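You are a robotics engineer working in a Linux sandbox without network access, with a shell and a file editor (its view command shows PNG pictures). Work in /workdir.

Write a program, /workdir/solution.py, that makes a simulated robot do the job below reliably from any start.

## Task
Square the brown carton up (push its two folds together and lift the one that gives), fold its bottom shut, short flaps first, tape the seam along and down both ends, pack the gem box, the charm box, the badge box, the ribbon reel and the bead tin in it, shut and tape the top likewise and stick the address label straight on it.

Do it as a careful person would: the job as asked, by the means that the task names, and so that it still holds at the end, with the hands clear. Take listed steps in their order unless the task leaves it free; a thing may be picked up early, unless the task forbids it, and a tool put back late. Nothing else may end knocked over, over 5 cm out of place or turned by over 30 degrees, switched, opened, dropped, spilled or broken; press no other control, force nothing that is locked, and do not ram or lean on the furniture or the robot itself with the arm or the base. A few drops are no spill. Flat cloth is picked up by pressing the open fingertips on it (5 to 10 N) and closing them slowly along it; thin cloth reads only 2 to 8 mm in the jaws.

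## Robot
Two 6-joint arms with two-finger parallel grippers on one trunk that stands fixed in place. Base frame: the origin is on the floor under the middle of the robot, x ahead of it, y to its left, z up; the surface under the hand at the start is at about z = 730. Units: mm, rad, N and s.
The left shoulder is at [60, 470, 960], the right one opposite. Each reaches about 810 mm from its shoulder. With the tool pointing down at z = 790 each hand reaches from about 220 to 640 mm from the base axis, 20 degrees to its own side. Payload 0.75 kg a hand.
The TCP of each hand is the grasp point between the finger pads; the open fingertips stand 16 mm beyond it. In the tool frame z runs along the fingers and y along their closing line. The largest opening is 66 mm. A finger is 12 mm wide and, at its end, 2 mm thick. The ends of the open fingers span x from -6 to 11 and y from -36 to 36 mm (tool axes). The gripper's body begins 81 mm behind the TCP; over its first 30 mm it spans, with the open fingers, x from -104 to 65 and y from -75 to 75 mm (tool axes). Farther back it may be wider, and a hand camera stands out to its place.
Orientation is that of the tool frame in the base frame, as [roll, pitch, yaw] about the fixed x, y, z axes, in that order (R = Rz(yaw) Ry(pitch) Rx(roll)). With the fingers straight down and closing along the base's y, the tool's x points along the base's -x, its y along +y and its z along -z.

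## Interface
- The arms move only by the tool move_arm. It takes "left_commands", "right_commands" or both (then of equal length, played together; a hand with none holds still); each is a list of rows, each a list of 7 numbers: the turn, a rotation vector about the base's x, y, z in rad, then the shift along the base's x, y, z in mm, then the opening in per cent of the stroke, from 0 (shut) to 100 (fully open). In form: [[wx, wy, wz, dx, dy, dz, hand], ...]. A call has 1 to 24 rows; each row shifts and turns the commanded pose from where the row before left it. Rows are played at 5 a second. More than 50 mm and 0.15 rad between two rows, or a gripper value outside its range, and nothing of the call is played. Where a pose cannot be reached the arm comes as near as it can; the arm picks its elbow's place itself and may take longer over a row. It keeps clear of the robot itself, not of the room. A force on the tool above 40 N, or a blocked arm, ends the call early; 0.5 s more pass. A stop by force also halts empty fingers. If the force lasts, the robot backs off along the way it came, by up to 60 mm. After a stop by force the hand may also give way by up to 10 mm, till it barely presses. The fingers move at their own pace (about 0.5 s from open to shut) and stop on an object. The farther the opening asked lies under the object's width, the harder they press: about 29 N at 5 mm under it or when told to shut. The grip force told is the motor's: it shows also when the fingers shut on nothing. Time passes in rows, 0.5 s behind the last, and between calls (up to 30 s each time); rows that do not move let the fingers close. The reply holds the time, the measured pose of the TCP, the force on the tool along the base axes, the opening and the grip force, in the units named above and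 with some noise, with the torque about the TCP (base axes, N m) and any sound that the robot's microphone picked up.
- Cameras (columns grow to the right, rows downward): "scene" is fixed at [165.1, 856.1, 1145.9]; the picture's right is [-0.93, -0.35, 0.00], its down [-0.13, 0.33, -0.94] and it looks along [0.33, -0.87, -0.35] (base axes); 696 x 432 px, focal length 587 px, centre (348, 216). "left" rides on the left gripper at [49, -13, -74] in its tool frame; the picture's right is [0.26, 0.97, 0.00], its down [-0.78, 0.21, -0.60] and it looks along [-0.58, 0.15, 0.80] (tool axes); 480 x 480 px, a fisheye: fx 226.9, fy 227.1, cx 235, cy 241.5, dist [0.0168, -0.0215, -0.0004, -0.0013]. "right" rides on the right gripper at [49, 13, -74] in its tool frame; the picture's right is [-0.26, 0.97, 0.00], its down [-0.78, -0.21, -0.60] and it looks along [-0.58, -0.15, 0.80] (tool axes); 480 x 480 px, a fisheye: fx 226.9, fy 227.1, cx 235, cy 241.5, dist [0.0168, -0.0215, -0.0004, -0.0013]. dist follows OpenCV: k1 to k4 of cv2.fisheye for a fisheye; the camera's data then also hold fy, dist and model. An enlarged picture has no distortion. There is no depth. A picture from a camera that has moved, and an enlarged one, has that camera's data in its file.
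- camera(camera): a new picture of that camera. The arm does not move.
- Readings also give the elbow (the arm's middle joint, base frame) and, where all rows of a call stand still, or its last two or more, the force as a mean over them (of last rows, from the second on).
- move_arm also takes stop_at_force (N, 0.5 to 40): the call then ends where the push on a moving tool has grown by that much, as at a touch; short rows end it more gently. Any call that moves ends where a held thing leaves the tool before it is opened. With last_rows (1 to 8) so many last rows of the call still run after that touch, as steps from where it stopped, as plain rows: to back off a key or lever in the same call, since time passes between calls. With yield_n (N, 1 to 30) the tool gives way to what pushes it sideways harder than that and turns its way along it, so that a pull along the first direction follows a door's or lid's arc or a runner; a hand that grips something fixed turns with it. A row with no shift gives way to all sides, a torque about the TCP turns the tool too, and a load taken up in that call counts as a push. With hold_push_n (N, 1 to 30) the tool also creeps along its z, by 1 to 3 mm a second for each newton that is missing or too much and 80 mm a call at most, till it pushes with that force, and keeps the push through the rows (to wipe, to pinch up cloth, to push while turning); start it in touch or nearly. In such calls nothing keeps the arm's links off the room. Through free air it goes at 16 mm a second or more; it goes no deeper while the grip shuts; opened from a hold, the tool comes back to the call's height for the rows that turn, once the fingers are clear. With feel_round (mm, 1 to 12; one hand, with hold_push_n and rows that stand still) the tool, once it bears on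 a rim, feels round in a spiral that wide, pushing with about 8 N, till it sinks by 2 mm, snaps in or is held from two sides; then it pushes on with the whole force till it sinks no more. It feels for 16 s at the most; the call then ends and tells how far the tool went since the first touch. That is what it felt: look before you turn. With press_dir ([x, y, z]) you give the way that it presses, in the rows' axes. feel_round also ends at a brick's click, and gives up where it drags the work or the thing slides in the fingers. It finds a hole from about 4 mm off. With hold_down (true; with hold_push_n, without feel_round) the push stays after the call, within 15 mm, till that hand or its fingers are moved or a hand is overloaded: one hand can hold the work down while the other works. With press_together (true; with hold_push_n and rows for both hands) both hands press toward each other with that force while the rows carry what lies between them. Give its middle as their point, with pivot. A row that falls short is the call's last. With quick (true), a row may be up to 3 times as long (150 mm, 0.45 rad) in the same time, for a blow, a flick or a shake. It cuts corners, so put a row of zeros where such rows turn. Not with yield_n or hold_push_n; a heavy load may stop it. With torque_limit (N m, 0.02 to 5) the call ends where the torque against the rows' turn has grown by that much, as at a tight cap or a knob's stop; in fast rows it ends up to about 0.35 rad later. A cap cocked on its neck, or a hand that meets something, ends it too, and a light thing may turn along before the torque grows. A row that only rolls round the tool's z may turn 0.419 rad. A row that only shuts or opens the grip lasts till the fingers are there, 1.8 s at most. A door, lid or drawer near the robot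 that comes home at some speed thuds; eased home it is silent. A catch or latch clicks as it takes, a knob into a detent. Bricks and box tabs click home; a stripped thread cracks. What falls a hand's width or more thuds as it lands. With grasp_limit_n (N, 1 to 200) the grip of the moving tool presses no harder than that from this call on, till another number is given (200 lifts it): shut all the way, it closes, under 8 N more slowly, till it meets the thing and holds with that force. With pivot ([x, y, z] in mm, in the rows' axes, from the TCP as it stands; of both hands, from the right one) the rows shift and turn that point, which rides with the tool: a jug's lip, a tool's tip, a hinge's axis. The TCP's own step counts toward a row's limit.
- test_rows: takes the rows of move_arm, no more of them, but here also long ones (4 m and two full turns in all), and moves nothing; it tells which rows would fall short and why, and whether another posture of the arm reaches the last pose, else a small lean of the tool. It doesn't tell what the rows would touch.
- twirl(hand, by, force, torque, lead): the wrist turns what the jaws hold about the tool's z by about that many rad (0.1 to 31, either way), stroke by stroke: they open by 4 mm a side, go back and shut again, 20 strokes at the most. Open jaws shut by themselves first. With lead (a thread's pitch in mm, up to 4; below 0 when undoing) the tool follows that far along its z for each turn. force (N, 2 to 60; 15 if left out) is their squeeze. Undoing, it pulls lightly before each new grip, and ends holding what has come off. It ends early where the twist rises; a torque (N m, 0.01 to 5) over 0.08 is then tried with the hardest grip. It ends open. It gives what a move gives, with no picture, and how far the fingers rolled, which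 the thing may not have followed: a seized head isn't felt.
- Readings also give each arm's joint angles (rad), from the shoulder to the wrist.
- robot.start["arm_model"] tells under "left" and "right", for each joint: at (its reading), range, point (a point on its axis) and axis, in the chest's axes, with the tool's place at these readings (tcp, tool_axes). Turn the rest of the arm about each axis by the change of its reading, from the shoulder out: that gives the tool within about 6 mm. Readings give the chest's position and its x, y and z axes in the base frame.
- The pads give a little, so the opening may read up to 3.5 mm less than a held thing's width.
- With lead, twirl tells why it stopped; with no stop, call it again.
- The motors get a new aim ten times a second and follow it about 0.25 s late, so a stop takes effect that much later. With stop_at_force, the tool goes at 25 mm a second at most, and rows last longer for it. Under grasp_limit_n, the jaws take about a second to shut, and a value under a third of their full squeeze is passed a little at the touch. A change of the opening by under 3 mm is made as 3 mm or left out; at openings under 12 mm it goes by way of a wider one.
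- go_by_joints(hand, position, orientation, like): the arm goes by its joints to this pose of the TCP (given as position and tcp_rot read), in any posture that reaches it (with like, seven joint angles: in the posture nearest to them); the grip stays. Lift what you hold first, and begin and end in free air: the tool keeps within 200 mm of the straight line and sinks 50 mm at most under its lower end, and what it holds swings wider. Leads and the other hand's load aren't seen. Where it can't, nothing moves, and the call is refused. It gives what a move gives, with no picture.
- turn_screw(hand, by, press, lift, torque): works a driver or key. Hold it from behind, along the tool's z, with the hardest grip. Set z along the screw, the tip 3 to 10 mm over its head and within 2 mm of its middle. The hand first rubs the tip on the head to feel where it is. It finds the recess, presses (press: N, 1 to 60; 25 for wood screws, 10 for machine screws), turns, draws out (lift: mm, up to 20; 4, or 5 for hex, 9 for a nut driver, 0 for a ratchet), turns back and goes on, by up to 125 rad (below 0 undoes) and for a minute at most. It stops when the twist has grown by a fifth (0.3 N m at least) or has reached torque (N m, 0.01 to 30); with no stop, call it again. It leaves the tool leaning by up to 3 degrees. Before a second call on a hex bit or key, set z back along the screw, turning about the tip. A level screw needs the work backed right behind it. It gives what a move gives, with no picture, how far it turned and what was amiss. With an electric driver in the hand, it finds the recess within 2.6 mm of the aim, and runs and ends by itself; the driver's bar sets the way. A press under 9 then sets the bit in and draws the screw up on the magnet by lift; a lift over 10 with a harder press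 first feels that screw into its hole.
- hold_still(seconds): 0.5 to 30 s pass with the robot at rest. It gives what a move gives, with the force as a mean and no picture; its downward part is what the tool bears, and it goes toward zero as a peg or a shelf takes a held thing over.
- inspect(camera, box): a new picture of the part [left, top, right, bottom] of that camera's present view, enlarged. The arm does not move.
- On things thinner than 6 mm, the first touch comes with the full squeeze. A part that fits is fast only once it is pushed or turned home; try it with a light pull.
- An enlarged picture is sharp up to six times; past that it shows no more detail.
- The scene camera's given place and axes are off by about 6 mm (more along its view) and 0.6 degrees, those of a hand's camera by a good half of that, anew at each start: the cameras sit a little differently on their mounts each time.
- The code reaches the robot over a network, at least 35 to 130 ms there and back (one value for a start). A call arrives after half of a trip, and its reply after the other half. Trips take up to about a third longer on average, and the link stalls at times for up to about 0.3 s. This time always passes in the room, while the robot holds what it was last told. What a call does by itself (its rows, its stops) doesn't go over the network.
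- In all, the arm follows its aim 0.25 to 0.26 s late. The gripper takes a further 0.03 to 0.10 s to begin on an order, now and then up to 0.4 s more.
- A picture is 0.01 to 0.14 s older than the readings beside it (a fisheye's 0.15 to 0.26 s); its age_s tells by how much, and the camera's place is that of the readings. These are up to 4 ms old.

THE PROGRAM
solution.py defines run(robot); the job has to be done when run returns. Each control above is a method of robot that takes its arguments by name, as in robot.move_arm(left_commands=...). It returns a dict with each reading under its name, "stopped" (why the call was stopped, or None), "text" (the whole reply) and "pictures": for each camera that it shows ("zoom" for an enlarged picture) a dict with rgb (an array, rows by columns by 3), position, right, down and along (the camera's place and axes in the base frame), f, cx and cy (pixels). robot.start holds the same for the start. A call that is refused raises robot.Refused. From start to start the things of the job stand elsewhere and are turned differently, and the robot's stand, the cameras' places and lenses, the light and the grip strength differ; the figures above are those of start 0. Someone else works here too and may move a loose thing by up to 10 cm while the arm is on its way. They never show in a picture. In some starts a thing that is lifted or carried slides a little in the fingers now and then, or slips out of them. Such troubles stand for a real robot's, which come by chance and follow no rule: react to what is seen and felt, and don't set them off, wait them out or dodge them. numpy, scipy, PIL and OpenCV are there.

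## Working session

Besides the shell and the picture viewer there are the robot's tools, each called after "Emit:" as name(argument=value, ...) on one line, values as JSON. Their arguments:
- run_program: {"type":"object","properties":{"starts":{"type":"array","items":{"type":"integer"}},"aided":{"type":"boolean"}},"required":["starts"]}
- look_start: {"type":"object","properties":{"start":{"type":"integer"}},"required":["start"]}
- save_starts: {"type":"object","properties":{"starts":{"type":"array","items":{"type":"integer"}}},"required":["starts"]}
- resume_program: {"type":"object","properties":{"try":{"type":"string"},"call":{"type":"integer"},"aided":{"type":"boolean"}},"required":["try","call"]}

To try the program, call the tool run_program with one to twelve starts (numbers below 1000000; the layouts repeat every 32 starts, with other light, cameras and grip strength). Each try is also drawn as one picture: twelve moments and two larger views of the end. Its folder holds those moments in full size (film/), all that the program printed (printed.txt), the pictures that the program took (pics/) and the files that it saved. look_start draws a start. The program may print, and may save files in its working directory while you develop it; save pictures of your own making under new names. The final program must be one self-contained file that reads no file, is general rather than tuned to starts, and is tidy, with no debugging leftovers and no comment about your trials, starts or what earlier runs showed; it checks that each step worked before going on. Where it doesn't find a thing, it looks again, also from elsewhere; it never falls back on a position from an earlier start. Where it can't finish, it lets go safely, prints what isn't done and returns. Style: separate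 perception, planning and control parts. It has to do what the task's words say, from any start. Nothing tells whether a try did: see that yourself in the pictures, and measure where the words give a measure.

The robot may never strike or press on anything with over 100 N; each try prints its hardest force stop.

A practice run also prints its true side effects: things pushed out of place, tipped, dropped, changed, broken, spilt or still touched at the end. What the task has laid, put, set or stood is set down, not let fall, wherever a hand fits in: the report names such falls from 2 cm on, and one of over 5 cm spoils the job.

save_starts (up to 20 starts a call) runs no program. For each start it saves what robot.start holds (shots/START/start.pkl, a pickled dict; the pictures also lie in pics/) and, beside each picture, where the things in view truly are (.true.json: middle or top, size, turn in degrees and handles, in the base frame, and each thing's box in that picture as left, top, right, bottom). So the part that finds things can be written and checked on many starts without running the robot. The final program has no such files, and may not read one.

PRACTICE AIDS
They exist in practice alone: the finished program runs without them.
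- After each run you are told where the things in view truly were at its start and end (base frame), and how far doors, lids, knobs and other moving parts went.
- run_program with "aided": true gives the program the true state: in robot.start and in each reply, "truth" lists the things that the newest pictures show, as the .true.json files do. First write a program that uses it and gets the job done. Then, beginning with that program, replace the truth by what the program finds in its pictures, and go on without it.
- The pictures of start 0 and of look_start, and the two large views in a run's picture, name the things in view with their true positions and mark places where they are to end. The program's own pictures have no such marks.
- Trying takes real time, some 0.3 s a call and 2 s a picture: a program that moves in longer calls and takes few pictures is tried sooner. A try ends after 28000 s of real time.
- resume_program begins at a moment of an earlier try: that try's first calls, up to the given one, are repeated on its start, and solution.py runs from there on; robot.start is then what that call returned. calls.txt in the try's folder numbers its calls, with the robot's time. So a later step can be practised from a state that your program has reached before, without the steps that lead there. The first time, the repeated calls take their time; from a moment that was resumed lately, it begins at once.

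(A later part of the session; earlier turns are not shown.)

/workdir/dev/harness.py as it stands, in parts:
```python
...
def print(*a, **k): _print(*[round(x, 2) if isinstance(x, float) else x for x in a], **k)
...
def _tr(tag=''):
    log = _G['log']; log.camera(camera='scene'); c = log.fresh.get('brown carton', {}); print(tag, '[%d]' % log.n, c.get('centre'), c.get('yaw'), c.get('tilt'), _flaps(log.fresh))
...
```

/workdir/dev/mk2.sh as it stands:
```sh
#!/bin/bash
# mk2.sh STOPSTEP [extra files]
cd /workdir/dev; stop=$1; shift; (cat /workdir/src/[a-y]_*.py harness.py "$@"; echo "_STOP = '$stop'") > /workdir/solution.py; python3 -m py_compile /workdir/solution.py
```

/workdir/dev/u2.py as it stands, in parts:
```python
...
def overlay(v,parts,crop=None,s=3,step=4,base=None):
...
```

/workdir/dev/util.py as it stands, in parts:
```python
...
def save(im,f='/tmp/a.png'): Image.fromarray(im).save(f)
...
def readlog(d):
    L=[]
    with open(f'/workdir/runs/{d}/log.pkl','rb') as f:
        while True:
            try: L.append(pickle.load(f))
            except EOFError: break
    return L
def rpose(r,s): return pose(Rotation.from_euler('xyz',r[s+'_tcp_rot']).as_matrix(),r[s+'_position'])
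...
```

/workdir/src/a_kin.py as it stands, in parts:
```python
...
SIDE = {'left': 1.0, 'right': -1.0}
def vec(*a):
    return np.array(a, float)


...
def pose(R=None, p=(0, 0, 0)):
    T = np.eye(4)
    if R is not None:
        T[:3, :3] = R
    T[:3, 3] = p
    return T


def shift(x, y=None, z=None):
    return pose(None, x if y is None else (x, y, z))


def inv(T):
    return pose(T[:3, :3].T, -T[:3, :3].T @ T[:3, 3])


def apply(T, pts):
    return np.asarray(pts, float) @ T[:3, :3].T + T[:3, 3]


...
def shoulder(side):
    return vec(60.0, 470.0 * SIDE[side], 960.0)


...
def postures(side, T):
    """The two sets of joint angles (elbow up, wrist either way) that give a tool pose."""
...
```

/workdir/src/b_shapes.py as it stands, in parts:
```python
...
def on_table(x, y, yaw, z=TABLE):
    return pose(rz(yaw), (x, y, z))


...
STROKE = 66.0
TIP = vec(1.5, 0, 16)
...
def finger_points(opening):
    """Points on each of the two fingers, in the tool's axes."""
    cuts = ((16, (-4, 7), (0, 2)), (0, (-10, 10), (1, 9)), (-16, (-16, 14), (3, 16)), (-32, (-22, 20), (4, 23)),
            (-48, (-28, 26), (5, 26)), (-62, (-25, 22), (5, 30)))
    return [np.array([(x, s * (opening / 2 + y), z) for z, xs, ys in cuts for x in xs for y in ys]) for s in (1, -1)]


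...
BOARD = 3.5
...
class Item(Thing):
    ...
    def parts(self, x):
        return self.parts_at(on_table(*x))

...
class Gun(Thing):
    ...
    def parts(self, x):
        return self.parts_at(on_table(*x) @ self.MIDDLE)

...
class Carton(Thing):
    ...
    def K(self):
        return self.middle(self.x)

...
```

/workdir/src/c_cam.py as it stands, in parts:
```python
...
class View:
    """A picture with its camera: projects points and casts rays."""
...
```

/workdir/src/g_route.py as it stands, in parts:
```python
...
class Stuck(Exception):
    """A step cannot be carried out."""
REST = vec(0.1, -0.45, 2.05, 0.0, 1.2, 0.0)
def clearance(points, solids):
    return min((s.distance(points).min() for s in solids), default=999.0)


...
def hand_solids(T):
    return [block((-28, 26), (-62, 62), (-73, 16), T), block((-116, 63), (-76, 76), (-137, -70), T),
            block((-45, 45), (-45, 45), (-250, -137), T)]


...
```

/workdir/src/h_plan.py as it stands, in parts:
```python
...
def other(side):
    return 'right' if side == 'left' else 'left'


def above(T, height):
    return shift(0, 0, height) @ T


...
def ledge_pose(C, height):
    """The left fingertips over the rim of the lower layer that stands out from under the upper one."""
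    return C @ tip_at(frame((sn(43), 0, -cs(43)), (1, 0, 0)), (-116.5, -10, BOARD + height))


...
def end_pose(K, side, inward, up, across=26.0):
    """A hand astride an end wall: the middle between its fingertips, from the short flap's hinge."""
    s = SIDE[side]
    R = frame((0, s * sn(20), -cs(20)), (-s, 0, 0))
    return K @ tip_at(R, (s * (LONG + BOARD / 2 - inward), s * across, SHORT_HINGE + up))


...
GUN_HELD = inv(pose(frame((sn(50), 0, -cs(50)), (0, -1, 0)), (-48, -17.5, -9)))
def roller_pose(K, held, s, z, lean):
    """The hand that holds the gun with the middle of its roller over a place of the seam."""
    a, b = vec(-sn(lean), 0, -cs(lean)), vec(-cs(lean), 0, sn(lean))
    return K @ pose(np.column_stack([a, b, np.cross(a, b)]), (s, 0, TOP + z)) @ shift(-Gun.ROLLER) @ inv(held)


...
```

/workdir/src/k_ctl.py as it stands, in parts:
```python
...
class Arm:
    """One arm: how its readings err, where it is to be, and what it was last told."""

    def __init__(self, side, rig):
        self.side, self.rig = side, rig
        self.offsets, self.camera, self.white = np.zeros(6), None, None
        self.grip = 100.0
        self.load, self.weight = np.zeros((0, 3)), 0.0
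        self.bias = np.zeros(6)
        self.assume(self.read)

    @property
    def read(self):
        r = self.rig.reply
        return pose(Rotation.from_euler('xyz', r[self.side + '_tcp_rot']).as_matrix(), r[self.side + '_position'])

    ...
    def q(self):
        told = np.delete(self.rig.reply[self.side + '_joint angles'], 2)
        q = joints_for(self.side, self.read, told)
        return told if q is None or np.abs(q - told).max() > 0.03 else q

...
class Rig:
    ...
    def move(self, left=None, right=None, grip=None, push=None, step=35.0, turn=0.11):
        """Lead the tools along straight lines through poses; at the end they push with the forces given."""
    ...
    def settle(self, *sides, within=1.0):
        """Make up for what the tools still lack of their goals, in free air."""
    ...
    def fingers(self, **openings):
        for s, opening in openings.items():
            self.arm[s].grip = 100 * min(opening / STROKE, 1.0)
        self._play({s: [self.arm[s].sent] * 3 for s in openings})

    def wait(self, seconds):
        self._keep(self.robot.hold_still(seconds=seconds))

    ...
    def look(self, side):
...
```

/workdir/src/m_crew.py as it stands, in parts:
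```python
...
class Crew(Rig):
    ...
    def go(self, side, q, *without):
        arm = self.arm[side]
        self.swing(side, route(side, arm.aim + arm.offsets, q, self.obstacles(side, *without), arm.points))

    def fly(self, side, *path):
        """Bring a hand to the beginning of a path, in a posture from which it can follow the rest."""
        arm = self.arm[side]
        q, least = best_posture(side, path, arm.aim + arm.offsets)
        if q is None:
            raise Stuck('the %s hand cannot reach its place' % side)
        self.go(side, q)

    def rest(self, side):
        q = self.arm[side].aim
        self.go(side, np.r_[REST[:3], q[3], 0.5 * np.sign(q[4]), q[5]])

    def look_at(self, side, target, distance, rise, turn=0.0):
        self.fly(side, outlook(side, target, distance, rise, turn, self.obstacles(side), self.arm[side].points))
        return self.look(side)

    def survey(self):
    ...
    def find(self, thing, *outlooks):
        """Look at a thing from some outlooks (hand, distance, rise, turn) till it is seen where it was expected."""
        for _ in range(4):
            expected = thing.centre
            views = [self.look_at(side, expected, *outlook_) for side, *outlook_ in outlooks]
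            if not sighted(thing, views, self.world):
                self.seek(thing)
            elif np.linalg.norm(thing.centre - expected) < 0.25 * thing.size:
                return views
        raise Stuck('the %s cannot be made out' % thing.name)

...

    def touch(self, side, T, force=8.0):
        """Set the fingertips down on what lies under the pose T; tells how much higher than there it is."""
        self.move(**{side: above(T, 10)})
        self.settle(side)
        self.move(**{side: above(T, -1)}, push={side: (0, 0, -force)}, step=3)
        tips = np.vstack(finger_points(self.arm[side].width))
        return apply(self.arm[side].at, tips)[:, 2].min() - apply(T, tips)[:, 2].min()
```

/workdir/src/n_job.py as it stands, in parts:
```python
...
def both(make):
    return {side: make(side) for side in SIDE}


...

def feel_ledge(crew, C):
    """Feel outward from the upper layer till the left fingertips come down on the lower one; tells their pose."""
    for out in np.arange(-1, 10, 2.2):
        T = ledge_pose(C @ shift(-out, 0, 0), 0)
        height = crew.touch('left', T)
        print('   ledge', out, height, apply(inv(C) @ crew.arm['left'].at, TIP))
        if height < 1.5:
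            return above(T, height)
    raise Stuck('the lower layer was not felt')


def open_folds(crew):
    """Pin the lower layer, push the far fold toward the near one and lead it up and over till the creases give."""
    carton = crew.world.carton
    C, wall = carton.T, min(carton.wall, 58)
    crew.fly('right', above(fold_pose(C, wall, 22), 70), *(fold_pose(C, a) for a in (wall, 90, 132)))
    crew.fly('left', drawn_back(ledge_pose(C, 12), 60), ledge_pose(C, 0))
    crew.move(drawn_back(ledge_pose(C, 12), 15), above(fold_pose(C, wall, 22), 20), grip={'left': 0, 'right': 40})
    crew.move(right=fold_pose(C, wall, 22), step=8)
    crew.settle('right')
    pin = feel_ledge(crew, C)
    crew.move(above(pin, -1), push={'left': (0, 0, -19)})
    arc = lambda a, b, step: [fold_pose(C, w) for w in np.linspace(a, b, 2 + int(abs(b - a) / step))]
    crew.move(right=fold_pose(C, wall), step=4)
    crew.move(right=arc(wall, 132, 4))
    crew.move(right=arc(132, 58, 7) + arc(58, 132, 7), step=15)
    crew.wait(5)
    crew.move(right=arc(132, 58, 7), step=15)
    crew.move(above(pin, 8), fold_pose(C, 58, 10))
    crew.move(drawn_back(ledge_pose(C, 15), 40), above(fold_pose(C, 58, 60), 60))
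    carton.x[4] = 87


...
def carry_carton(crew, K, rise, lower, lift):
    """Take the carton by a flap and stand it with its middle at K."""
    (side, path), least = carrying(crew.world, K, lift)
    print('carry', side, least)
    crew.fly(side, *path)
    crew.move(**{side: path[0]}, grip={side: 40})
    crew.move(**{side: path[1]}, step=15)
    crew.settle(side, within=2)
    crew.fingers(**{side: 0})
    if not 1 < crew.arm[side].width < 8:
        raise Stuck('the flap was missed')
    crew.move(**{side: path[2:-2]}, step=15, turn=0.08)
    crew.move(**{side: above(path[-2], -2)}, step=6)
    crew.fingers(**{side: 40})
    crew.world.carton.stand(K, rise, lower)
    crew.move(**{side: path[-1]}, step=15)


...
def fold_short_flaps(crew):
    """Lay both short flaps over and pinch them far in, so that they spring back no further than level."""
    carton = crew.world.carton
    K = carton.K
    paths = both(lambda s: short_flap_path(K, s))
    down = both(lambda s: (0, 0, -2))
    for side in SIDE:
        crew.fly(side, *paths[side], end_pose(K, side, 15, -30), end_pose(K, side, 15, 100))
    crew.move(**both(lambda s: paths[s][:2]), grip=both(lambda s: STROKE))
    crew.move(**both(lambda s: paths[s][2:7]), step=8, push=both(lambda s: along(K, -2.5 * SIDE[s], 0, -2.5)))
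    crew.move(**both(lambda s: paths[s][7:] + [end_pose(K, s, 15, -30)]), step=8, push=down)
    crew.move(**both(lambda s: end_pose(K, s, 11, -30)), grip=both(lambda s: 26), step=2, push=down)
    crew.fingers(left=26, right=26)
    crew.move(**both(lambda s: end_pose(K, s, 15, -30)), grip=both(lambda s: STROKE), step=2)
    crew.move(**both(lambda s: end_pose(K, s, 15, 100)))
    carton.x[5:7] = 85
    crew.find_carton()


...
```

View /workdir/runs/073_start1/film.png

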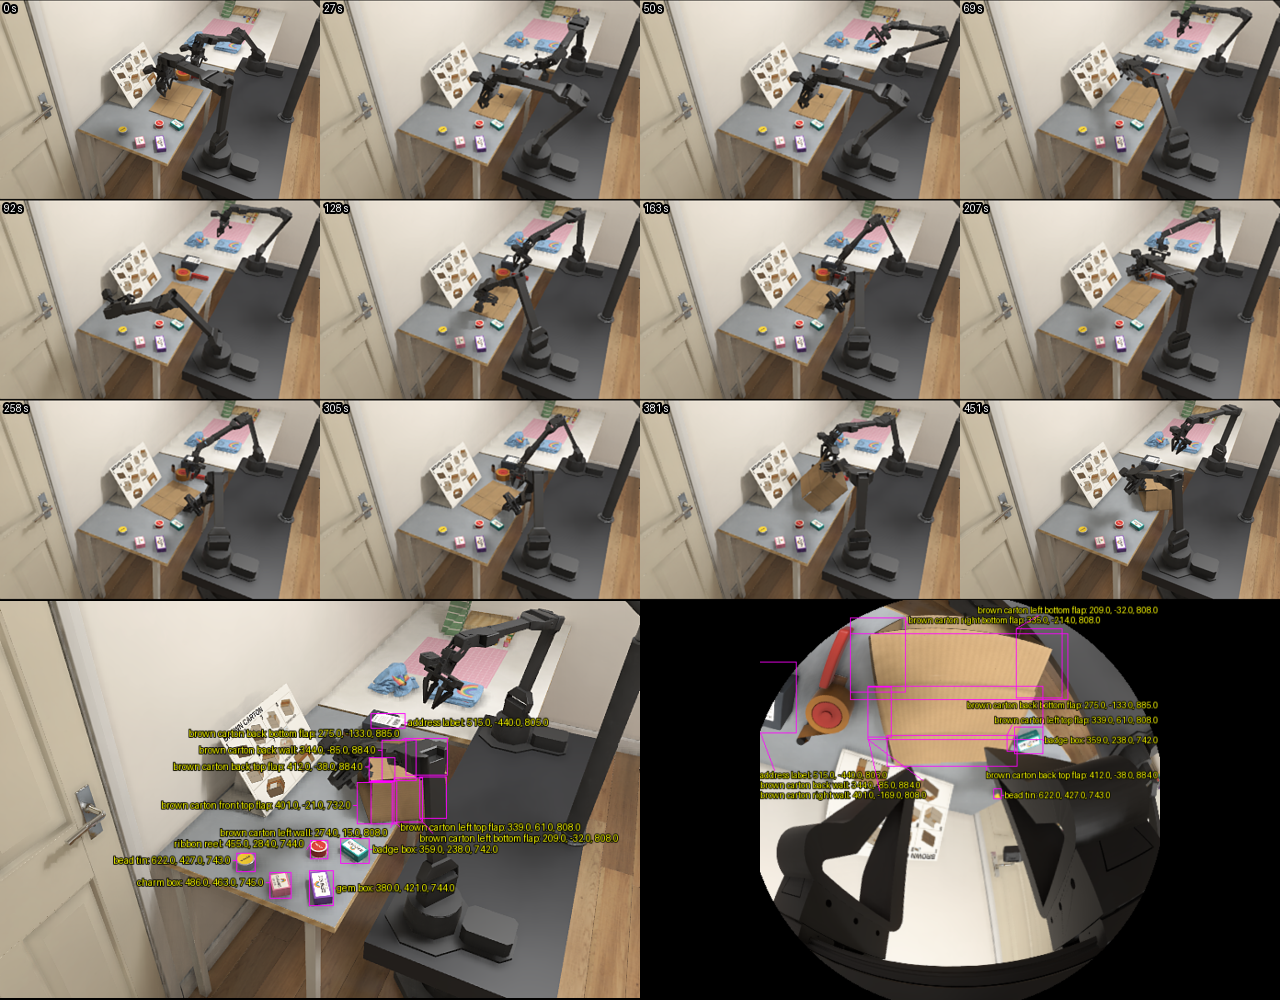

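```bash
cd /workdir/dev; cat act2.py | head -60; cat util.py | head -40; ls ../runs/073_start1 ../runs/073_start1/film
```

```text
def tumble(K0,K1,ext,clear=15,n=13):
    corners=np.array([(x,y,z) for x in ext for y in (-114,114) for z in (-78.5,78.5)])
    path=[]
    for t in np.linspace(0,1,n):
        K=blend(K0,K1,t); K[2,3]+=730-apply(K,corners)[:,2].min()+clear; path.append(K)
    return [K0]+path+[K1]
def flapgrip(al,sg,y=40): return pose(frame((cs(al),-sn(al),0),(0,0,sg)),(-103,y,76.5))
def _S(T,sign=1):
    """standing frame: x along the seam toward the left end, z up, origin on the table"""
    c=T['brown carton']; yaw=c['yaw']; p=np.array(c['centre'])
    t=vec(cs(yaw),sn(yaw),0); t*=np.sign(t@vec(-0.6,0.8,0)); h=vec(t[1],-t[0],0)
    return pose(rz(heading(t)),(*(p+sign*h*76.5)[:2],730))
def _fl(g,tag,cams=('scene',)):
    T={}
    for cam in cams: T.update(_truth(g,cam,show=False))
    c=T.get('brown carton',{})
    print(tag,'[%d]'%g.robot.n,c.get('centre'),c.get('yaw'),c.get('tilt'),' '.join('%s=%.0f'%(''.join(w[0] for w in n.split()[2:]).upper(),t['now']) for n,t in sorted(T.items()) if 'now' in t))
    return T
RL=frame((-sn(45),0,-cs(45)),(0,-1,0))
def longpose(S,side,b,r=55,out=0,up=0,top=167,x=15):
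    s=-SIDE[side]; R=frame((0,-sn(35),-cs(35)),(1,0,0)) if s>0 else RL
    return S@tipat(R,(x if s>0 else x-20*cs(b),s*(76.5+out-r*sn(b)+3.5*cs(b)),top+up+r*cs(b)+3.5*sn(b)),(1.5,0,16))
def shortpose(S,side,inward,up,top=163):
    s=SIDE[side]; R=frame((0,s*sn(20),-cs(20)),(-s,0,0))
    return S@tipat(R,(s*(111.75-inward),s*26,top+up),(1.5,0,16))
def _mid(T):
    a,b=(np.array(T['brown carton '+n]['centre']) for n in ('left wall','right wall'))
    return pose(rz(heading(a-b)),(*((a+b)/2)[:2],730))
def clampgrip(side,out=0,al=40,y=40,z=10):
    s=SIDE[side]; d=vec(0,0.707,0.707); n=vec(s,0,0)
    zt=-(n*cs(al)+d*sn(al)); xt=n*sn(al)-d*cs(al)
    return tipat(np.column_stack([xt,np.cross(zt,xt),zt]),(s*(113.5+out),y,z),(-4,0,16))
def own(s,t=30,hd=None):
    """fingers down, leaning from the arm's own side"""
    hd=-SIDE[s]*65 if hd is None else hd
    return rz(hd)@frame((sn(t),0,-cs(t)),(0,1,0))
def drag(g,S0,S1,spots={'left':(70,-20),'right':(-70,20)},f=6):
    P=lambda S,s,h: tipat(own(s),apply(S,(*spots[s],h)),(-4,0,16))
    for s in SIDE: g.fly(s,P(S0,s,60))
    g.move(*[P(S0,s,15) for s in SIDE],grip={'left':0,'right':0}); g.move(*[P(S0,s,0) for s in SIDE],step=6)
    F={s:(0,0,-f) for s in SIDE}
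    g.move(*[P(S0,s,-1) for s in SIDE],push=F)
    g.move(*[[P(blend(S0,S1,t),s,-1) for t in np.linspace(0,1,9)[1:]] for s in SIDE],push=F,step=10)
    g.move(*[P(S1,s,0) for s in SIDE]); g.move(*[P(S1,s,60) for s in SIDE])
import json,glob,pickle,os,sys
exec(open('/workdir/dev/kin.py').read()); exec(open('/workdir/dev/cam.py').read())
from PIL import Image
def loadpic(f):
    f=f[:-4] if f.endswith('.png') else f
    d=json.load(open(f+'.json')); d['rgb']=np.array(Image.open(f+'.png').convert('RGB')); return d
def truth(i):
    T={}
    for c in ('scene','left','right'):
        for t in json.load(open(f'/workdir/shots/{i}/pics/000_{c}.true.json'))['things']: T[t['name']]=t
    return T
def save(im,f='/tmp/a.png'): Image.fromarray(im).save(f)
def grid(ims,cols):
    h=max(m.shape[0] for m in ims); w=max(m.shape[1] for m in ims)
    W=np.zeros((h*((len(ims)+cols-1)//cols),w*cols,3),np.uint8)
    for i,m in enumerate(ims):
        if m.ndim==2: m=np.dstack([m]*3)
        W[(i//cols)*h:(i//cols)*h+m.shape[0],(i%cols)*w:(i%cols)*w+m.shape[1]]=m
    return W
def poly(im,v,pts,col=(0,255,0),closed=True,s=1):
    pts=np.asarray(pts,float)
    if closed: pts=np.vstack([pts,pts[:1]])
    q=np.vstack([np.linspace(a,b,12) for a,b in zip(pts[:-1],pts[1:])])
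    px=(v.project(q)+0.5)*s-0.5
    cv2.polylines(im,[np.round(px*16).astype(np.int32)],False,col,1,cv2.LINE_AA,4)
def readlog(d):
    L=[]
    with open(f'/workdir/runs/{d}/log.pkl','rb') as f:
        while True:
            try: L.append(pickle.load(f))
            except EOFError: break
    return L
def rpose(r,s): return pose(Rotation.from_euler('xyz',r[s+'_tcp_rot']).as_matrix(),r[s+'_position'])
def rq(r,s): return np.delete(r[s+'_joint angles'],2)
def torques(s,r):
    T,pts,ax=chain(s,rq(r,s)); F=np.array(r[s+'_force']); M=np.array(r[s+'_torque'])
    return np.array([a@(np.cross((T[:3,3]-p)/1000,F)+M) for p,a in zip(pts,ax)])
np.set_printoptions(precision=3,suppress=True,linewidth=200)
def picfiles(d):
    """call number -> picture file"""
../runs/073_start1:
calls.txt
film
film.png
log.pkl
pics
printed.txt
solution.py
state_square.key
state_square.pkl
views.pkl

../runs/073_start1/film:
00_0s.png
01_27s.png
02_50s.png
03_69s.png
04_92s.png
05_128s.png
06_163s.png
07_207s.png
08_258s.png
09_305s.png
10_381s.png
11_451s.png
```

```bash
cd /workdir/dev; cat > lg.py <<'EOF'
import sys
from u2 import *
run,a,b=sys.argv[1],int(sys.argv[2]),int(sys.argv[3]); sides=sys.argv[4:] or ['left','right']
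for n,name,kw,d in readlog(run):
    if a<=n<=b:
        row=[str(n),name[:6],'%.0f'%d.get('t',0)]
        for s in sides:
            if s+'_position' in d: row.append('%s %s z%s w%.1f F%s'%(s[0],np.round(d[s+'_position']).astype(int),rpose(d,s)[:3,2].round(2),d[s+'_width'],np.round(d[s+'_force']).astype(int)))
        row+= [l for l in d['text'].split('\n') if l.startswith(('heard','stopped'))]
        print(*row)
EOF
python3 lg.py 073_start1 124 146 left; sed -n 200,225p ../runs/073_start1/calls.txt
```

```text
124 camera 0
125 move_a 213 l [ 403  169 1028] z[ 0.38 -0.27 -0.88] w0.0 F[ 1 -2 -4]
126 hold_s 214 l [ 403  169 1028] z[ 0.38 -0.27 -0.88] w0.0 F[ 1 -1 -2]
127 camera 0
128 move_a 216 l [455 146 939] z[ 0.11 -0.41 -0.91] w0.0 F[-9  5 -1]
129 hold_s 217 l [455 145 938] z[ 0.11 -0.41 -0.91] w0.0 F[-9  6  0]
130 camera 0
131 move_a 219 l [456 145 939] z[ 0.11 -0.41 -0.91] w0.0 F[-7  5  0]
132 hold_s 220 l [456 145 939] z[ 0.11 -0.41 -0.91] w0.0 F[-8  5  0]
133 camera 0
134 move_a 225 l [456 145 939] z[ 0.11 -0.41 -0.9 ] w0.0 F[-6  3  0]
135 move_a 228 l [331  68 806] z[ 0.7  -0.15 -0.69] w0.0 F[ 0 -2  3]
136 move_a 229 l [361  65 772] z[ 0.7  -0.14 -0.7 ] w0.0 F[-2  6  5]
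137 move_a 230 l [362  64 772] z[ 0.7  -0.15 -0.7 ] w0.0 F[-3  5  5]
138 move_a 231 l [362  64 772] z[ 0.7  -0.15 -0.7 ] w0.0 F[-4  5  5]
139 move_a 232 l [362  64 772] z[ 0.7  -0.14 -0.7 ] w0.0 F[-3  4  5]
140 move_a 233 l [362  64 772] z[ 0.7  -0.14 -0.7 ] w0.0 F[-2  4  5]
141 move_a 234 l [372  63 760] z[ 0.7  -0.14 -0.7 ] w0.0 F[-4  6  6]
142 move_a 235 l [373  62 760] z[ 0.7  -0.15 -0.69] w0.0 F[-4  5  5]
143 move_a 236 l [372  61 763] z[ 0.7  -0.16 -0.69] w0.0 F[ 4 -9 -7]
144 move_a 237 l [372  62 761] z[ 0.7  -0.15 -0.7 ] w0.0 F[-4  7  4]
145 move_a 238 l [374  60 758] z[ 0.71 -0.15 -0.68] w0.0 F[-8  9 22]
146 move_a 239 l [371  63 762] z[ 0.71 -0.14 -0.69] w0.0 F[ 4 -7 -8]
200 355.2 s camera
201 360.1 s move_arm
202 361.3 s hold_still
203 361.4 s camera
204 362.9 s hold_still
205 366.0 s move_arm
206 367.5 s go_by_joints
207 370.1 s move_arm
208 371.1 s move_arm
209 372.7 s move_arm
210 373.7 s move_arm
211 375.1 s move_arm
212 380.6 s move_arm
213 381.8 s move_arm
214 383.0 s move_arm
215 384.6 s move_arm
216 386.3 s move_arm
217 388.4 s move_arm
218 389.5 s hold_still
219 389.6 s camera
220 391.2 s move_arm
221 392.3 s hold_still
222 392.4 s camera
223 396.7 s move_arm
224 398.2 s go_by_joints
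225 401.6 s move_arm
```

View /workdir/runs/073_start1/film/10_381s.png

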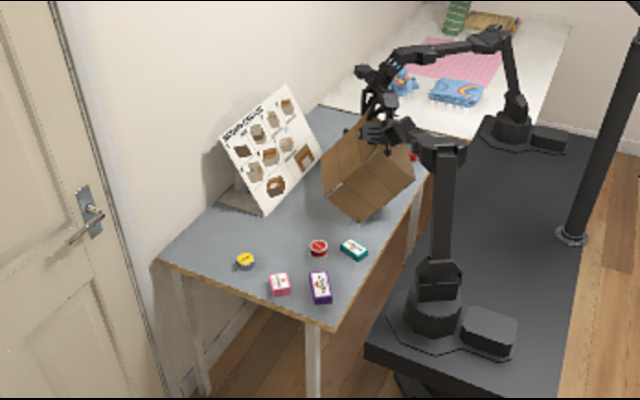

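```bash
cd /workdir/dev; python3 lg.py 073_start1 208 218; grep -n "flapgrip\|tumble" e*.py | head; cat e13.py 2>/dev/null | head -40
```

```text
208 move_a 371 l [365 159 876] z[ 0.38 -0.93 -0.02] w40.0 F[-1  2  3] r [ 431  -40 1027] z[ 0.27  0.4  -0.87] w40.0 F[-5 -5 -1]
209 move_a 373 l [391 106 876] z[ 0.37 -0.93 -0.02] w40.0 F[-4  4  5] r [ 431  -40 1028] z[ 0.27  0.4  -0.87] w40.0 F[-4 -5 -1]
210 move_a 374 l [393 104 877] z[ 0.37 -0.93 -0.02] w40.0 F[-5  3  4] r [ 431  -40 1028] z[ 0.27  0.4  -0.87] w40.0 F[-3 -5 -1]
211 move_a 375 l [393 104 877] z[ 0.37 -0.93 -0.02] w2.6 F[-4  4  5] r [ 431  -40 1028] z[ 0.27  0.4  -0.87] w40.0 F[-4 -4  0]
212 move_a 381 l [ 404   -1 1008] z[ 0.67 -0.54 -0.52] w8.7 F[-13  12   2] r [ 461  -62 1037] z[ 0.33  0.38 -0.86] w38.1 F[ 8 -4  4]
213 move_a 382 l [ 408  -13 1005] z[ 0.63 -0.53 -0.56] w13.8 F[-10   4  12] r [ 453  -56 1036] z[ 0.32  0.39 -0.86] w38.9 F[ 6 -1  4]
214 move_a 383 l [ 413  -15 1002] z[ 0.64 -0.55 -0.53] w16.2 F[-1 -3 22] r [ 440  -44 1036] z[ 0.3   0.4  -0.87] w40.0 F[ 0 -1  2]
215 move_a 385 l [425   2 977] z[ 0.64 -0.5  -0.58] w40.6 F[-3  2  8] r [ 433  -39 1034] z[ 0.29  0.4  -0.87] w40.0 F[1 0 2]
216 move_a 386 l [ 390   36 1001] z[ 0.64 -0.48 -0.6 ] w40.0 F[ 6 -9 -2] r [ 431  -37 1034] z[ 0.28  0.41 -0.87] w40.0 F[-1  0  3]
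217 move_a 388 l [ 306   18 1076] z[ 0.51 -0.21 -0.83] w40.0 F[-4 11 -5] r [ 431  -37 1033] z[ 0.28  0.41 -0.87] w40.0 F[0 0 3]
218 hold_s 390 l [ 306   18 1076] z[ 0.51 -0.21 -0.83] w40.0 F[-3 11 -4] r [ 431  -38 1033] z[ 0.28  0.4  -0.87] w40.0 F[-1  1  3]
e14.py:4:    H=flapgrip(25,1)
e14.py:8:    P=tumble(K0,pose(rz(55)@ry(90),(430,-60,851)),(-121,121))
e34.py:4:    H=flapgrip(25,1)
def run(robot):
    g=_start(robot); _load(g,'036_start1','gun')
    S=pose(rz(180-20),(450,-50,735))
    P=lambda s,z,th: gunpose(S,s,z,th)@HOLD
    def z(tag): _st(g,tag,'right'); _gun(g); _zoom(g,(470,-50,780),130); print([l for l in g.r['text'].split('\n') if not l.startswith(('left_','right_','t:','chest'))])
    g.move(right=P(-60,30,45)); g.move(right=P(-60,6,45),step=6,push={'right':(0,0,-15)}); g.robot.hold_still(seconds=1)
    g.move(right=P(20,6,45),step=6,push={'right':(0,0,-15)}); z('45')
    g.move(right=P(20,6,0),step=6,push={'right':(0,0,-15)}); g.move(right=P(-40,6,0),step=6,push={'right':(0,0,-15)}); z('back')
    g.move(right=P(30,8,-45),step=6,push={'right':(0,0,-8)}); z('-45')
    g.move(right=P(80,8,-30),step=6,push={'right':(0,0,-8)}); z('-30')
```

```bash
cd /workdir && python3 - <<'EOF'
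p='src/m_crew.py'; s=open(p).read()
i=s.index('    def touch(self')
s=s[:i]+'''    def height(self, side, T):
        """How much higher the fingertips are than in the pose T."""
        tips = np.vstack(finger_points(self.arm[side].width))
        return apply(self.arm[side].at, tips)[:, 2].min() - apply(T, tips)[:, 2].min()

    def touch(self, side, T):
        """Set the fingertips down on what lies under the pose T; tells how much higher than there it is."""
        self.move(**{side: above(T, 12)})
        self.move(**{side: above(T, 9)})
        self.settle(side)
        self.move(**{side: above(T, -3)}, step=3)
        return self.height(side, T)
'''
s=s.replace('''        if q is None:
            raise Stuck('the %s hand cannot reach its place' % side)
        self.go(side, q)
''','''        if q is None:
            raise Stuck('the %s hand cannot reach its place' % side)
        mate = self.arm[other(side)]
        if mate.idle and clearance(np.vstack([apply(T, arm.points) for T in path]), hand_solids(mate.at)) < 30:
            self.rest(mate.side)
        self.go(side, q)
        arm.idle = False
''')
s=s.replace('''        q = self.arm[side].aim
        self.go(side, np.r_[REST[:3], q[3], 0.5 * np.sign(q[4]), q[5]])
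''','''        arm = self.arm[side]
        if np.abs(arm.aim + arm.offsets - REST)[:3].max() > 0.05:
            self.go(side, np.r_[REST[:3], arm.aim[3], 0.5 * np.sign(arm.aim[4]), arm.aim[5]])
        arm.idle = True
''')
s=s.replace('''self.arm[side].points))
        return self.look(side)''','''self.arm[side].points))
        self.arm[side].idle = True
        return self.look(side)''')
open(p,'w').write(s)
p='src/k_ctl.py'; s=open(p).read()
s=s.replace('''last told."""

    def __init__(self, side, rig):''','''last told."""
    idle = True

    def __init__(self, side, rig):''')
open(p,'w').write(s)
p='src/n_job.py'; s=open(p).read()
i=s.index('def feel_ledge'); j=s.index('def open_folds')
s=s[:i]+'''def pin_ledge(crew, C):
    """Feel outward from the upper layer till the left fingertips press on the lower one; tells their pose."""
    out, level = -2.0, crew.touch('left', ledge_pose(C @ shift(6, 0, 0), 4)) + 4 - 2 * BOARD
    for _ in range(8):
        T = ledge_pose(C @ shift(-out, 0, 0), level)
        if crew.touch('left', T) < 3:
            crew.move([above(T, -1)] * 3, push={'left': (0, 0, -19)})
        height = crew.height('left', T)
        print('   ledge', level, out, height, apply(inv(C) @ crew.arm['left'].at, TIP))
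        if -1.8 < height < 2:
            return T
        out += 2.0 if height > 0 else -1.3
    raise Stuck('the lower layer was not felt')


'''+s[j:]
s=s.replace('''    pin = feel_ledge(crew, C)
    crew.move(above(pin, -1), push={'left': (0, 0, -19)})
''','''    pin = pin_ledge(crew, C)
''')
s=s.replace('''    print('carry', side, least)
''','''    print('carry', side, least)
    crew.rest(other(side))
''')
open(p,'w').write(s)
p='src/m_crew.py'; s=open(p).read()
s=s.replace('''            expected = thing.centre
''','''            thing.x[3], expected = self.world.table, thing.centre
''')
open(p,'w').write(s)
EOF
dev/mk2.sh short
```

```text
(no output)
```

Emit:
resume_program(try="072_start1", call=79, aided=true)

```text
start 1: the program ran to its end; ended at 290 s after 88 calls; force stops 0; side effects: oc carton right is still touched; oc carton left bottom is still touched; oc carton back bottom is still touched; oc carton right bottom is still touched; picture: runs/074_start1/film.png
truly, at the start (base frame, mm): brown carton middle [460.0, 80.0, 732.0], turned -90.0 degrees; gem box middle [380.0, 421.0, 744.0], turned -55.0 degrees; brown carton inside top [420.0, 80.0, 808.0], turned -90.0 degrees; charm box middle [486.0, 463.0, 745.0], turned 130.0 degrees; badge box middle [359.0, 238.0, 742.0], turned -20.0 degrees; ribbon reel middle [455.0, 284.0, 744.0], turned 162.0 degrees; bead tin middle [622.0, 427.0, 743.0], turned 68.0 degrees; address label middle [515.0, -440.0, 805.0], turned -90.0 degrees; brown carton back bottom flap middle [376.0, -70.0, 741.0], turned to 0.0 degrees (shut 90.0, open 0.0); brown carton back wall middle [460.0, -70.0, 741.0], turned to 178.0 degrees (shut 90.0, open 0.0); brown carton front bottom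 flap middle [376.0, 80.0, 732.0], turned to 0.0 degrees (shut 90.0, open 0.0); brown carton left bottom flap middle [380.0, 115.0, 738.0], turned to 0.0 degrees (shut 90.0, open 0.0); brown carton left wall middle [460.0, 115.0, 738.0], turned to 2.0 degrees (shut 90.0, open 0.0); brown carton back top flap middle [544.0, -70.0, 741.0], turned to 0.0 degrees (shut 90.0, open 0.0); brown carton front top flap middle [544.0, 80.0, 732.0], turned to 0.0 degrees (shut 90.0, open 0.0); brown carton left top flap middle [540.0, 115.0, 738.0], turned to 0.0 degrees (shut 90.0, open 0.0)
truly, at the end (base frame, mm): brown carton middle [370.0, -115.0, 851.0], turned -30.0 degrees; gem box middle [380.0, 421.0, 744.0], turned -55.0 degrees; brown carton inside top [408.0, -49.0, 891.0], turned -30.0 degrees; charm box middle [486.0, 463.0, 745.0], turned 130.0 degrees; badge box middle [359.0, 238.0, 742.0], turned -20.0 degrees; ribbon reel middle [455.0, 284.0, 744.0], turned 162.0 degrees; bead tin middle [622.0, 427.0, 743.0], turned 68.0 degrees; address label middle [515.0, -440.0, 805.0], turned -90.0 degrees; brown carton left bottom flap middle [334.0, -8.0, 862.0], turned to 144.4 degrees (shut 90.0, open 0.0); brown carton right bottom flap middle [496.0, -98.0, 859.0], turned to 154.9 degrees (shut 90.0, open 0.0); brown carton right wall middle [510.0, -107.0, 851.0], turned to 85.6 degrees (shut 90.0, open 0.0); brown carton left wall middle [316.0, 4.0, 851.0], turned to 85.6 degrees (shut 90.0, open 0.0); brown carton right top flap middle [510.0, -107.0, 772.0], turned to -0.0 degrees (shut 90.0, open 0.0); brown carton left top flap middle [316.0, 4.0, 772.0], turned to -0.0 degrees (shut 90.0, open 0.0); brown carton back wall middle [456.0, 12.0, 851.0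], turned to 94.4 degrees (shut 90.0, open 0.0); brown carton back bottom flap middle [455.0, 11.0, 935.0], turned to 1.6 degrees (shut 90.0, open 0.0)
truly, parts that move: brown carton back bottom flap turns from 90 (shut) to 0 (open) degrees: 0 at the start, -2.1 to 1.6 on the way, 1.6 at the end; brown carton back wall turns from 90 (shut) to 0 (open) degrees: 178 at the start, 46.9 to 178 on the way, 94.4 at the end; brown carton front bottom flap turns from 90 (shut) to 0 (open) degrees: 0 at the start, -2.9 to 0.4 on the way, -2.9 at the end; brown carton left bottom flap turns from 90 (shut) to 0 (open) degrees: 0 at the start, 0 to 144.4 on the way, 144.4 at the end; brown carton left wall turns from 90 (shut) to 0 (open) degrees: 2 at the start, 2 to 133.1 on the way, 85.6 at the end; brown carton back top flap turns from 90 (shut) to 0 (open) degrees: 0 at the start, 0 to 0 on the way, 0 at the end; brown carton front top flap turns from 90 (shut) to 0 (open) degrees: 0 at the start, 0 to 0.2 on the way, 0.2 at the end; brown carton left top flap turns from 90 (shut) to 0 (open) degrees: 0 at the start, 0 to 0 on the way, -0 at the end
resumed 072_start1/state_survey.key 0.4
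   [85] carton [461  76   0 729   2   0   0   0   0] 0.96 err [ 0.7 -3.9 -1.3] -0.2 | BBF=0 BTF=0 BW=178 FBF=0 FTF=0 LBF=0 LTF=0 LW=2 RBF=-0
   [97] carton [499  64  -6 729   2   0   0   0   0] 0.91 err [ 1.1 -4.2 -1.5] -0.5 | BBF=0 BTF=0 BW=178 FBF=0 FTF=0 LBF=0 LTF=0 LW=2 RBF=-0
   ledge -0.86 -2.0 6.55 [-111.   -14.9    9.3]
   ledge -0.86 0.0 -3.44 [-117.9  -11.5   -0.7]
   ledge -0.86 -1.3 -0.78 [-114.1  -12.4    2. ]
   [137] carton [506  63  -4 729  87   2   2  -1  -1] 0.88 err [ 0.6 -3.4 -1.6] -0.6 | BBF=-0 BTF=0 BW=92 FBF=0 FTF=0 LBF=0 LTF=0 LW=88 RBF=1 RTF=-0 RW=88
== square done at call 138 (cpu 2)
spot [418. -60.] 144.0 [57.  53.3 29.7 46.7 60.8 75.8 39.  51.2 79.1]
carry left 17.74
   [159] carton [412 -52 145 729  82   5  -4   1   0] 0.58 err [-0.8 -3.5 -1.1] -0.1 | BBF=-1 BTF=0 BW=97 FBF=-0 FTF=0 LBF=0 LTF=0 LW=83 RBF=1 RTF=-0 RW=83
== stand done at call 160 (cpu 3)
   [167] STOP stopped in row 3 (right hand): the held thing left the tool; the commanded pose is now the measured one <fold_short_flaps:1772>
FAILED Stuck('a move ended early') [('fold_short_flaps', 1772), ('move', 1468), ('_play', 1432)]
```

```bash
cd /workdir && python3 - <<'EOF'
p='src/n_job.py'; s=open(p).read()
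i=s.index("    crew.move(**both(lambda s: paths[s][7:]"); j=s.index("    carton.x[5:7] = 85")
s=s[:i]+'''    crew.move(**both(lambda s: paths[s][7:] + [end_pose(K, s, 12, -30)]), step=8, push=down)
    crew.fingers(left=25, right=25)
    crew.wait(0.5)
    print('   pinch', [(crew.arm[s].width, crew.arm[s].lag) for s in SIDE]); _tr()
    crew.fingers(left=STROKE, right=STROKE)
    crew.move(**both(lambda s: end_pose(K, s, 15, 100)))
'''+s[j:]
open(p,'w').write(s)
EOF
dev/mk2.sh long
```

```text
(no output)
```

Emit:
resume_program(try="074_start1", call=160, aided=true)

```text
start 1: the program ran to its end; ended at 332 s after 39 calls; force stops 0; side effects: oc carton back bottom is still touched; oc carton front bottom is still touched; picture: runs/075_start1/film.png
truly, at the start (base frame, mm): brown carton middle [460.0, 80.0, 732.0], turned -90.0 degrees; gem box middle [380.0, 421.0, 744.0], turned -55.0 degrees; brown carton inside top [420.0, 80.0, 808.0], turned -90.0 degrees; charm box middle [486.0, 463.0, 745.0], turned 130.0 degrees; badge box middle [359.0, 238.0, 742.0], turned -20.0 degrees; ribbon reel middle [455.0, 284.0, 744.0], turned 162.0 degrees; bead tin middle [622.0, 427.0, 743.0], turned 68.0 degrees; address label middle [515.0, -440.0, 805.0], turned -90.0 degrees; brown carton back bottom flap middle [376.0, -70.0, 741.0], turned to 0.0 degrees (shut 90.0, open 0.0); brown carton back wall middle [460.0, -70.0, 741.0], turned to 178.0 degrees (shut 90.0, open 0.0); brown carton front bottom flap middle [376.0, 80.0, 732.0], turned to 0.0 degrees (shut 90.0, open 0.0); brown carton left bottom flap middle [380.0, 115.0, 738.0], turned to 0.0 degrees (shut 90.0, open 0.0); brown carton left wall middle [460.0, 115.0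, 738.0], turned to 2.0 degrees (shut 90.0, open 0.0); brown carton back top flap middle [544.0, -70.0, 741.0], turned to 0.0 degrees (shut 90.0, open 0.0); brown carton front top flap middle [544.0, 80.0, 732.0], turned to 0.0 degrees (shut 90.0, open 0.0); brown carton left top flap middle [540.0, 115.0, 738.0], turned to 0.0 degrees (shut 90.0, open 0.0)
truly, at the end (base frame, mm): brown carton middle [384.0, -130.0, 851.0], turned -30.0 degrees; gem box middle [380.0, 421.0, 744.0], turned -55.0 degrees; brown carton inside top [423.0, -64.0, 891.0], turned -30.0 degrees; charm box middle [486.0, 463.0, 745.0], turned 130.0 degrees; badge box middle [359.0, 238.0, 742.0], turned -20.0 degrees; ribbon reel middle [455.0, 284.0, 744.0], turned 162.0 degrees; bead tin middle [622.0, 427.0, 743.0], turned 68.0 degrees; address label middle [515.0, -440.0, 805.0], turned -90.0 degrees; brown carton left bottom flap middle [357.0, -24.0, 893.0], turned to 90.0 degrees (shut 90.0, open 0.0); brown carton left wall middle [324.0, -6.0, 851.0], turned to 92.4 degrees (shut 90.0, open 0.0); brown carton back bottom flap middle [437.0, -27.0, 897.0], turned to 90.3 degrees (shut 90.0, open 0.0); brown carton front bottom flap middle [403.0, -97.0, 897.0], turned to 90.3 degrees (shut 90.0, open 0.0); brown carton back wall middle [456.0, 6.0, 851.0], turned to 87.6 degrees (shut 90.0, open 0.0); brown carton left top flap middle [324.0, -6.0, 771.0], turned to -0.0 degrees (shut 90.0, open 0.0); brown carton right bottom flap middle [483.0, -101.0, 893.0], turned to 90.0 degrees (shut 90.0, open 0.0); brown carton back top flap middle [456.0, 6.0, 768.0], turned to -0.7 degrees (shut 90.0, open 0.0)
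truly, parts that move: brown carton back bottom flap turns from 90 (shut) to 0 (open) degrees: 0 at the start, -1.7 to 90.3 on the way, 90.3 at the end; brown carton back wall turns from 90 (shut) to 0 (open) degrees: 178 at the start, 46.9 to 178 on the way, 87.6 at the end; brown carton front bottom flap turns from 90 (shut) to 0 (open) degrees: 0 at the start, -2.9 to 90.3 on the way, 90.3 at the end; brown carton left bottom flap turns from 90 (shut) to 0 (open) degrees: 0 at the start, 0 to 149.3 on the way, 90 at the end; brown carton left wall turns from 90 (shut) to 0 (open) degrees: 2 at the start, 2 to 93.1 on the way, 92.4 at the end; brown carton back top flap turns from 90 (shut) to 0 (open) degrees: 0 at the start, -0.7 to 0.7 on the way, -0.7 at the end; brown carton front top flap turns from 90 (shut) to 0 (open) degrees: 0 at the start, 0 to 3.6 on the way, 1.4 at the end; brown carton left top flap turns from 90 (shut) to 0 (open) degrees: 0 at the start, 0 to 0 on the way, -0 at the end
resumed 074_start1/state_stand.key 0.3
   pinch [(25.2, array([4.3, 1. , 1.4])), (26.2, array([ 3.9, -5. , -0.5]))]
 [169] [374.0, -119.0, 851.0] -28.0 90 BBF=2 BW=94 LBF=149 LTF=-0 LW=86 RBF=144 RTF=-0 RW=86
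   [177] carton [414 -56 148 729  88  85  85  -2   3] 0.59 err [ 2.1 -2.  -1. ] -0.9 | BBF=1 BW=92 FBF=-1 LBF=83 LTF=-0 LW=88 RBF=86 RTF=-0 RW=88
== short done at call 178 (cpu 1)
pin [-1.2 -0.2  2.3]
hold [3.1 2.9 2.5]
== long done at call 199 (cpu 0)
```

```bash
cd /workdir && sed -i 's/crew.fingers(left=25, right=25)/crew.fingers(left=22, right=22)/' src/n_job.py; dev/mk2.sh turn
```

```text
(no output)
```

Emit:
resume_program(try="075_start1", call=199, aided=true)

```text
start 1: the program ran to its end; ended at 351 s after 10 calls; force stops 0; side effects: oc carton back bottom is still touched; oc carton front bottom is still touched; oc gun is still touched; picture: runs/076_start1/film.png
truly, at the start (base frame, mm): brown carton middle [460.0, 80.0, 732.0], turned -90.0 degrees; gem box middle [380.0, 421.0, 744.0], turned -55.0 degrees; brown carton inside top [420.0, 80.0, 808.0], turned -90.0 degrees; charm box middle [486.0, 463.0, 745.0], turned 130.0 degrees; badge box middle [359.0, 238.0, 742.0], turned -20.0 degrees; ribbon reel middle [455.0, 284.0, 744.0], turned 162.0 degrees; bead tin middle [622.0, 427.0, 743.0], turned 68.0 degrees; address label middle [515.0, -440.0, 805.0], turned -90.0 degrees; brown carton back bottom flap middle [376.0, -70.0, 741.0], turned to 0.0 degrees (shut 90.0, open 0.0); brown carton back wall middle [460.0, -70.0, 741.0], turned to 178.0 degrees (shut 90.0, open 0.0); brown carton front bottom flap middle [376.0, 80.0, 732.0], turned to 0.0 degrees (shut 90.0, open 0.0); brown carton left bottom flap middle [380.0, 115.0, 738.0], turned to 0.0 degrees (shut 90.0, open 0.0); brown carton left wall middle [460.0, 115.0, 738.0], turned to 2.0 degrees (shut 90.0, open 0.0); brown carton back top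 flap middle [544.0, -70.0, 741.0], turned to 0.0 degrees (shut 90.0, open 0.0); brown carton front top flap middle [544.0, 80.0, 732.0], turned to 0.0 degrees (shut 90.0, open 0.0); brown carton left top flap middle [540.0, 115.0, 738.0], turned to 0.0 degrees (shut 90.0, open 0.0)
truly, at the end (base frame, mm): brown carton middle [384.0, -130.0, 851.0], turned -30.0 degrees; gem box middle [380.0, 421.0, 744.0], turned -55.0 degrees; brown carton inside top [423.0, -64.0, 891.0], turned -30.0 degrees; charm box middle [486.0, 463.0, 745.0], turned 130.0 degrees; badge box middle [359.0, 238.0, 742.0], turned -20.0 degrees; ribbon reel middle [455.0, 284.0, 744.0], turned 162.0 degrees; bead tin middle [622.0, 427.0, 743.0], turned 68.0 degrees; address label middle [515.0, -440.0, 805.0], turned -90.0 degrees; brown carton left bottom flap middle [357.0, -24.0, 893.0], turned to 90.0 degrees (shut 90.0, open 0.0); red tape gun middle [498.0, -282.0, 953.0], turned 3.0 degrees; brown carton left wall middle [323.0, -6.0, 851.0], turned to 92.4 degrees (shut 90.0, open 0.0); brown carton back bottom flap middle [437.0, -28.0, 897.0], turned to 90.3 degrees (shut 90.0, open 0.0); brown carton front bottom flap middle [403.0, -98.0, 897.0], turned to 90.3 degrees (shut 90.0, open 0.0); brown carton back wall middle [456.0, 5.0, 851.0], turned to 87.6 degrees (shut 90.0, open 0.0); brown carton left top flap middle [323.0, -6.0, 771.0], turned to -0.0 degrees (shut 90.0, open 0.0); brown carton right bottom flap middle [483.0, -101.0, 893.0], turned to 90.0 degrees (shut 90.0, open 0.0)
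truly, parts that move: brown carton back bottom flap turns from 90 (shut) to 0 (open) degrees: 0 at the start, -1.7 to 90.3 on the way, 90.3 at the end; brown carton back wall turns from 90 (shut) to 0 (open) degrees: 178 at the start, 87.6 to 178 on the way, 87.6 at the end; brown carton front bottom flap turns from 90 (shut) to 0 (open) degrees: 0 at the start, -2.9 to 90.3 on the way, 90.3 at the end; brown carton left bottom flap turns from 90 (shut) to 0 (open) degrees: 0 at the start, 0 to 149.3 on the way, 90 at the end; brown carton left wall turns from 90 (shut) to 0 (open) degrees: 2 at the start, 2 to 92.4 on the way, 92.4 at the end; brown carton back top flap turns from 90 (shut) to 0 (open) degrees: 0 at the start, -0.7 to 0.7 on the way, -0.7 at the end; brown carton front top flap turns from 90 (shut) to 0 (open) degrees: 0 at the start, 0 to 3.6 on the way, 1.4 at the end; brown carton left top flap turns from 90 (shut) to 0 (open) degrees: 0 at the start, 0 to 0 on the way, -0 at the end
resumed 075_start1/state_long.key 0.2
gun width 21.8
FAILED Stuck('the right hand cannot reach its place') [('tape_seam', 1846), ('fly', 1567)]
```

```bash
cd /workdir/dev; cat >> u2.py <<'EOF'
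class _Unp(pickle.Unpickler):
    def persistent_load(self,n): return None if n=='log' else globals()[n]
    def find_class(self,m,n): return globals()[n] if n in globals() and not m.startswith(('numpy','scipy','builtins')) else super().find_class(m,n)
def state(run,step): return _Unp(open(f'/workdir/runs/{run}/state_{step}.pkl','rb')).load()[2]
def views(run):
    out={}
    for n,d in pickle.load(open(f'/workdir/runs/{run}/views.pkl','rb')):
        v=View.__new__(View); v.__dict__.update(d); v.tints={}; out[n]=v
    return out
EOF
cat > q2.py <<'EOF'
from u2 import *
c=state('075_start1','long'); K=c.world.carton.K; print(K)
for KK in (K,on_table(418,-60,144,K[2,3])):
  for p in ((-190, 40, 0), (-140, -56, 0), (-124, 0, 0), (0, 12, 22), (128, 2, 52), (124, -52, 55), (150, 60, 30)):
    T=roller_pose(KK,GUN_HELD,*p); print(p,T[:3,3],np.linalg.norm(T[:3,3]-200*T[:3,2]-shoulder('right')),postures('right',T))
V=views('075_start1'); print(V.keys())
save(tile([overlay(v,c.world.carton.parts(vec(414,-56,148,729,88,85,85,-2,3)),s=2,base=b) for b in (None,'brown') for v in V.values()],2)[::1])
im=Image.open('/tmp/a.png'); im.resize((1300,1300)).save('/tmp/a.png')
EOF
python3 q2.py
```

```text
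[[ -0.85  -0.53   0.   413.51]
 [  0.53  -0.85   0.   -56.  ]
 [  0.     0.     1.   850.02]
 [  0.     0.     0.     1.  ]]
(-190, 40, 0) [ 607.65 -166.09 1129.02] 609.8652398650829 []
(-140, -56, 0) [ 565.19 -139.69 1033.02] 539.7404292078388 [array([ 0.47,  0.47,  1.14,  0.42,  0.95, -0.69]), array([ 0.47,  0.47,  1.14, -2.72, -0.95,  2.45])]
(-124, 0, 0) [ 551.6  -131.24 1089.02] 558.4803059926168 [array([ 0.5 ,  0.45,  0.99,  0.37,  1.1 , -0.58]), array([ 0.5 ,  0.45,  0.99, -2.78, -1.1 ,  2.56])]
(0, 12, 22) [ 383.96  -27.03 1099.58] 504.85073047156766 [array([ 1.05,  0.2 ,  1.37, -0.41,  0.89,  0.05]), array([ 1.05,  0.2 ,  1.37,  2.73, -0.89, -3.1 ])]
(128, 2, 52) [ 199.99   87.34 1044.19] 542.9882066024347 [array([ 1.63,  0.58,  1.12, -1.1 ,  1.33,  0.49]), array([ 1.63,  0.58,  1.12,  2.05, -1.33, -2.66])]
(124, -52, 55) [197.2   89.08 983.24] 529.2968619389327 [array([ 1.64,  0.66,  1.21, -1.17,  1.29,  0.63]), array([ 1.64,  0.66,  1.21,  1.97, -1.29, -2.51])]
(150, 60, 30) [ 234.68   65.78 1140.13] 563.669333687506 [array([ 1.48,  0.41,  0.95, -0.71,  1.31,  0.29]), array([ 1.48,  0.41,  0.95,  2.43, -1.31, -2.85])]
(-190, 40, 0) [ 603.7  -183.79 1129.02] 596.8062589638218 [array([ 0.37,  0.63,  0.54,  0.36,  1.37, -0.53]), array([ 0.37,  0.63,  0.54, -2.78, -1.37,  2.61])]
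(-140, -56, 0) [ 563.25 -154.41 1033.02] 528.0746887040921 [array([ 0.46,  0.42,  1.22,  0.39,  0.9 , -0.64]), array([ 0.46,  0.42,  1.22, -2.75, -0.9 ,  2.51])]
(-124, 0, 0) [ 550.31 -145.   1089.02] 548.1785592537464 [array([ 0.49,  0.4 ,  1.08,  0.33,  1.05, -0.53]), array([ 0.49,  0.4 ,  1.08, -2.81, -1.05,  2.61])]
(0, 12, 22) [ 390.61  -28.98 1099.58] 510.19095531742903 [array([ 1.06,  0.23,  1.34, -0.47,  0.93,  0.13]), array([ 1.06,  0.23,  1.34,  2.68, -0.93, -3.01])]
(128, 2, 52) [ 215.36   98.35 1044.19] 564.5704528331007 [array([ 1.6 ,  0.68,  0.94, -1.08,  1.41,  0.44]), array([ 1.6 ,  0.68,  0.94,  2.06, -1.41, -2.7 ])]
(124, -52, 55) [212.7  100.28 983.24] 551.8976171575072 [array([ 1.62,  0.75,  1.05, -1.15,  1.36,  0.58]), array([ 1.62,  0.75,  1.05,  2.  , -1.36, -2.57])]
(150, 60, 30) [ 248.4    74.34 1140.13] 579.6699039594744 [array([ 1.47,  0.51,  0.79, -0.73,  1.4 ,  0.29]), array([ 1.47,  0.51,  0.79,  2.42, -1.4 , -2.85])]
dict_keys([174, 177])
```

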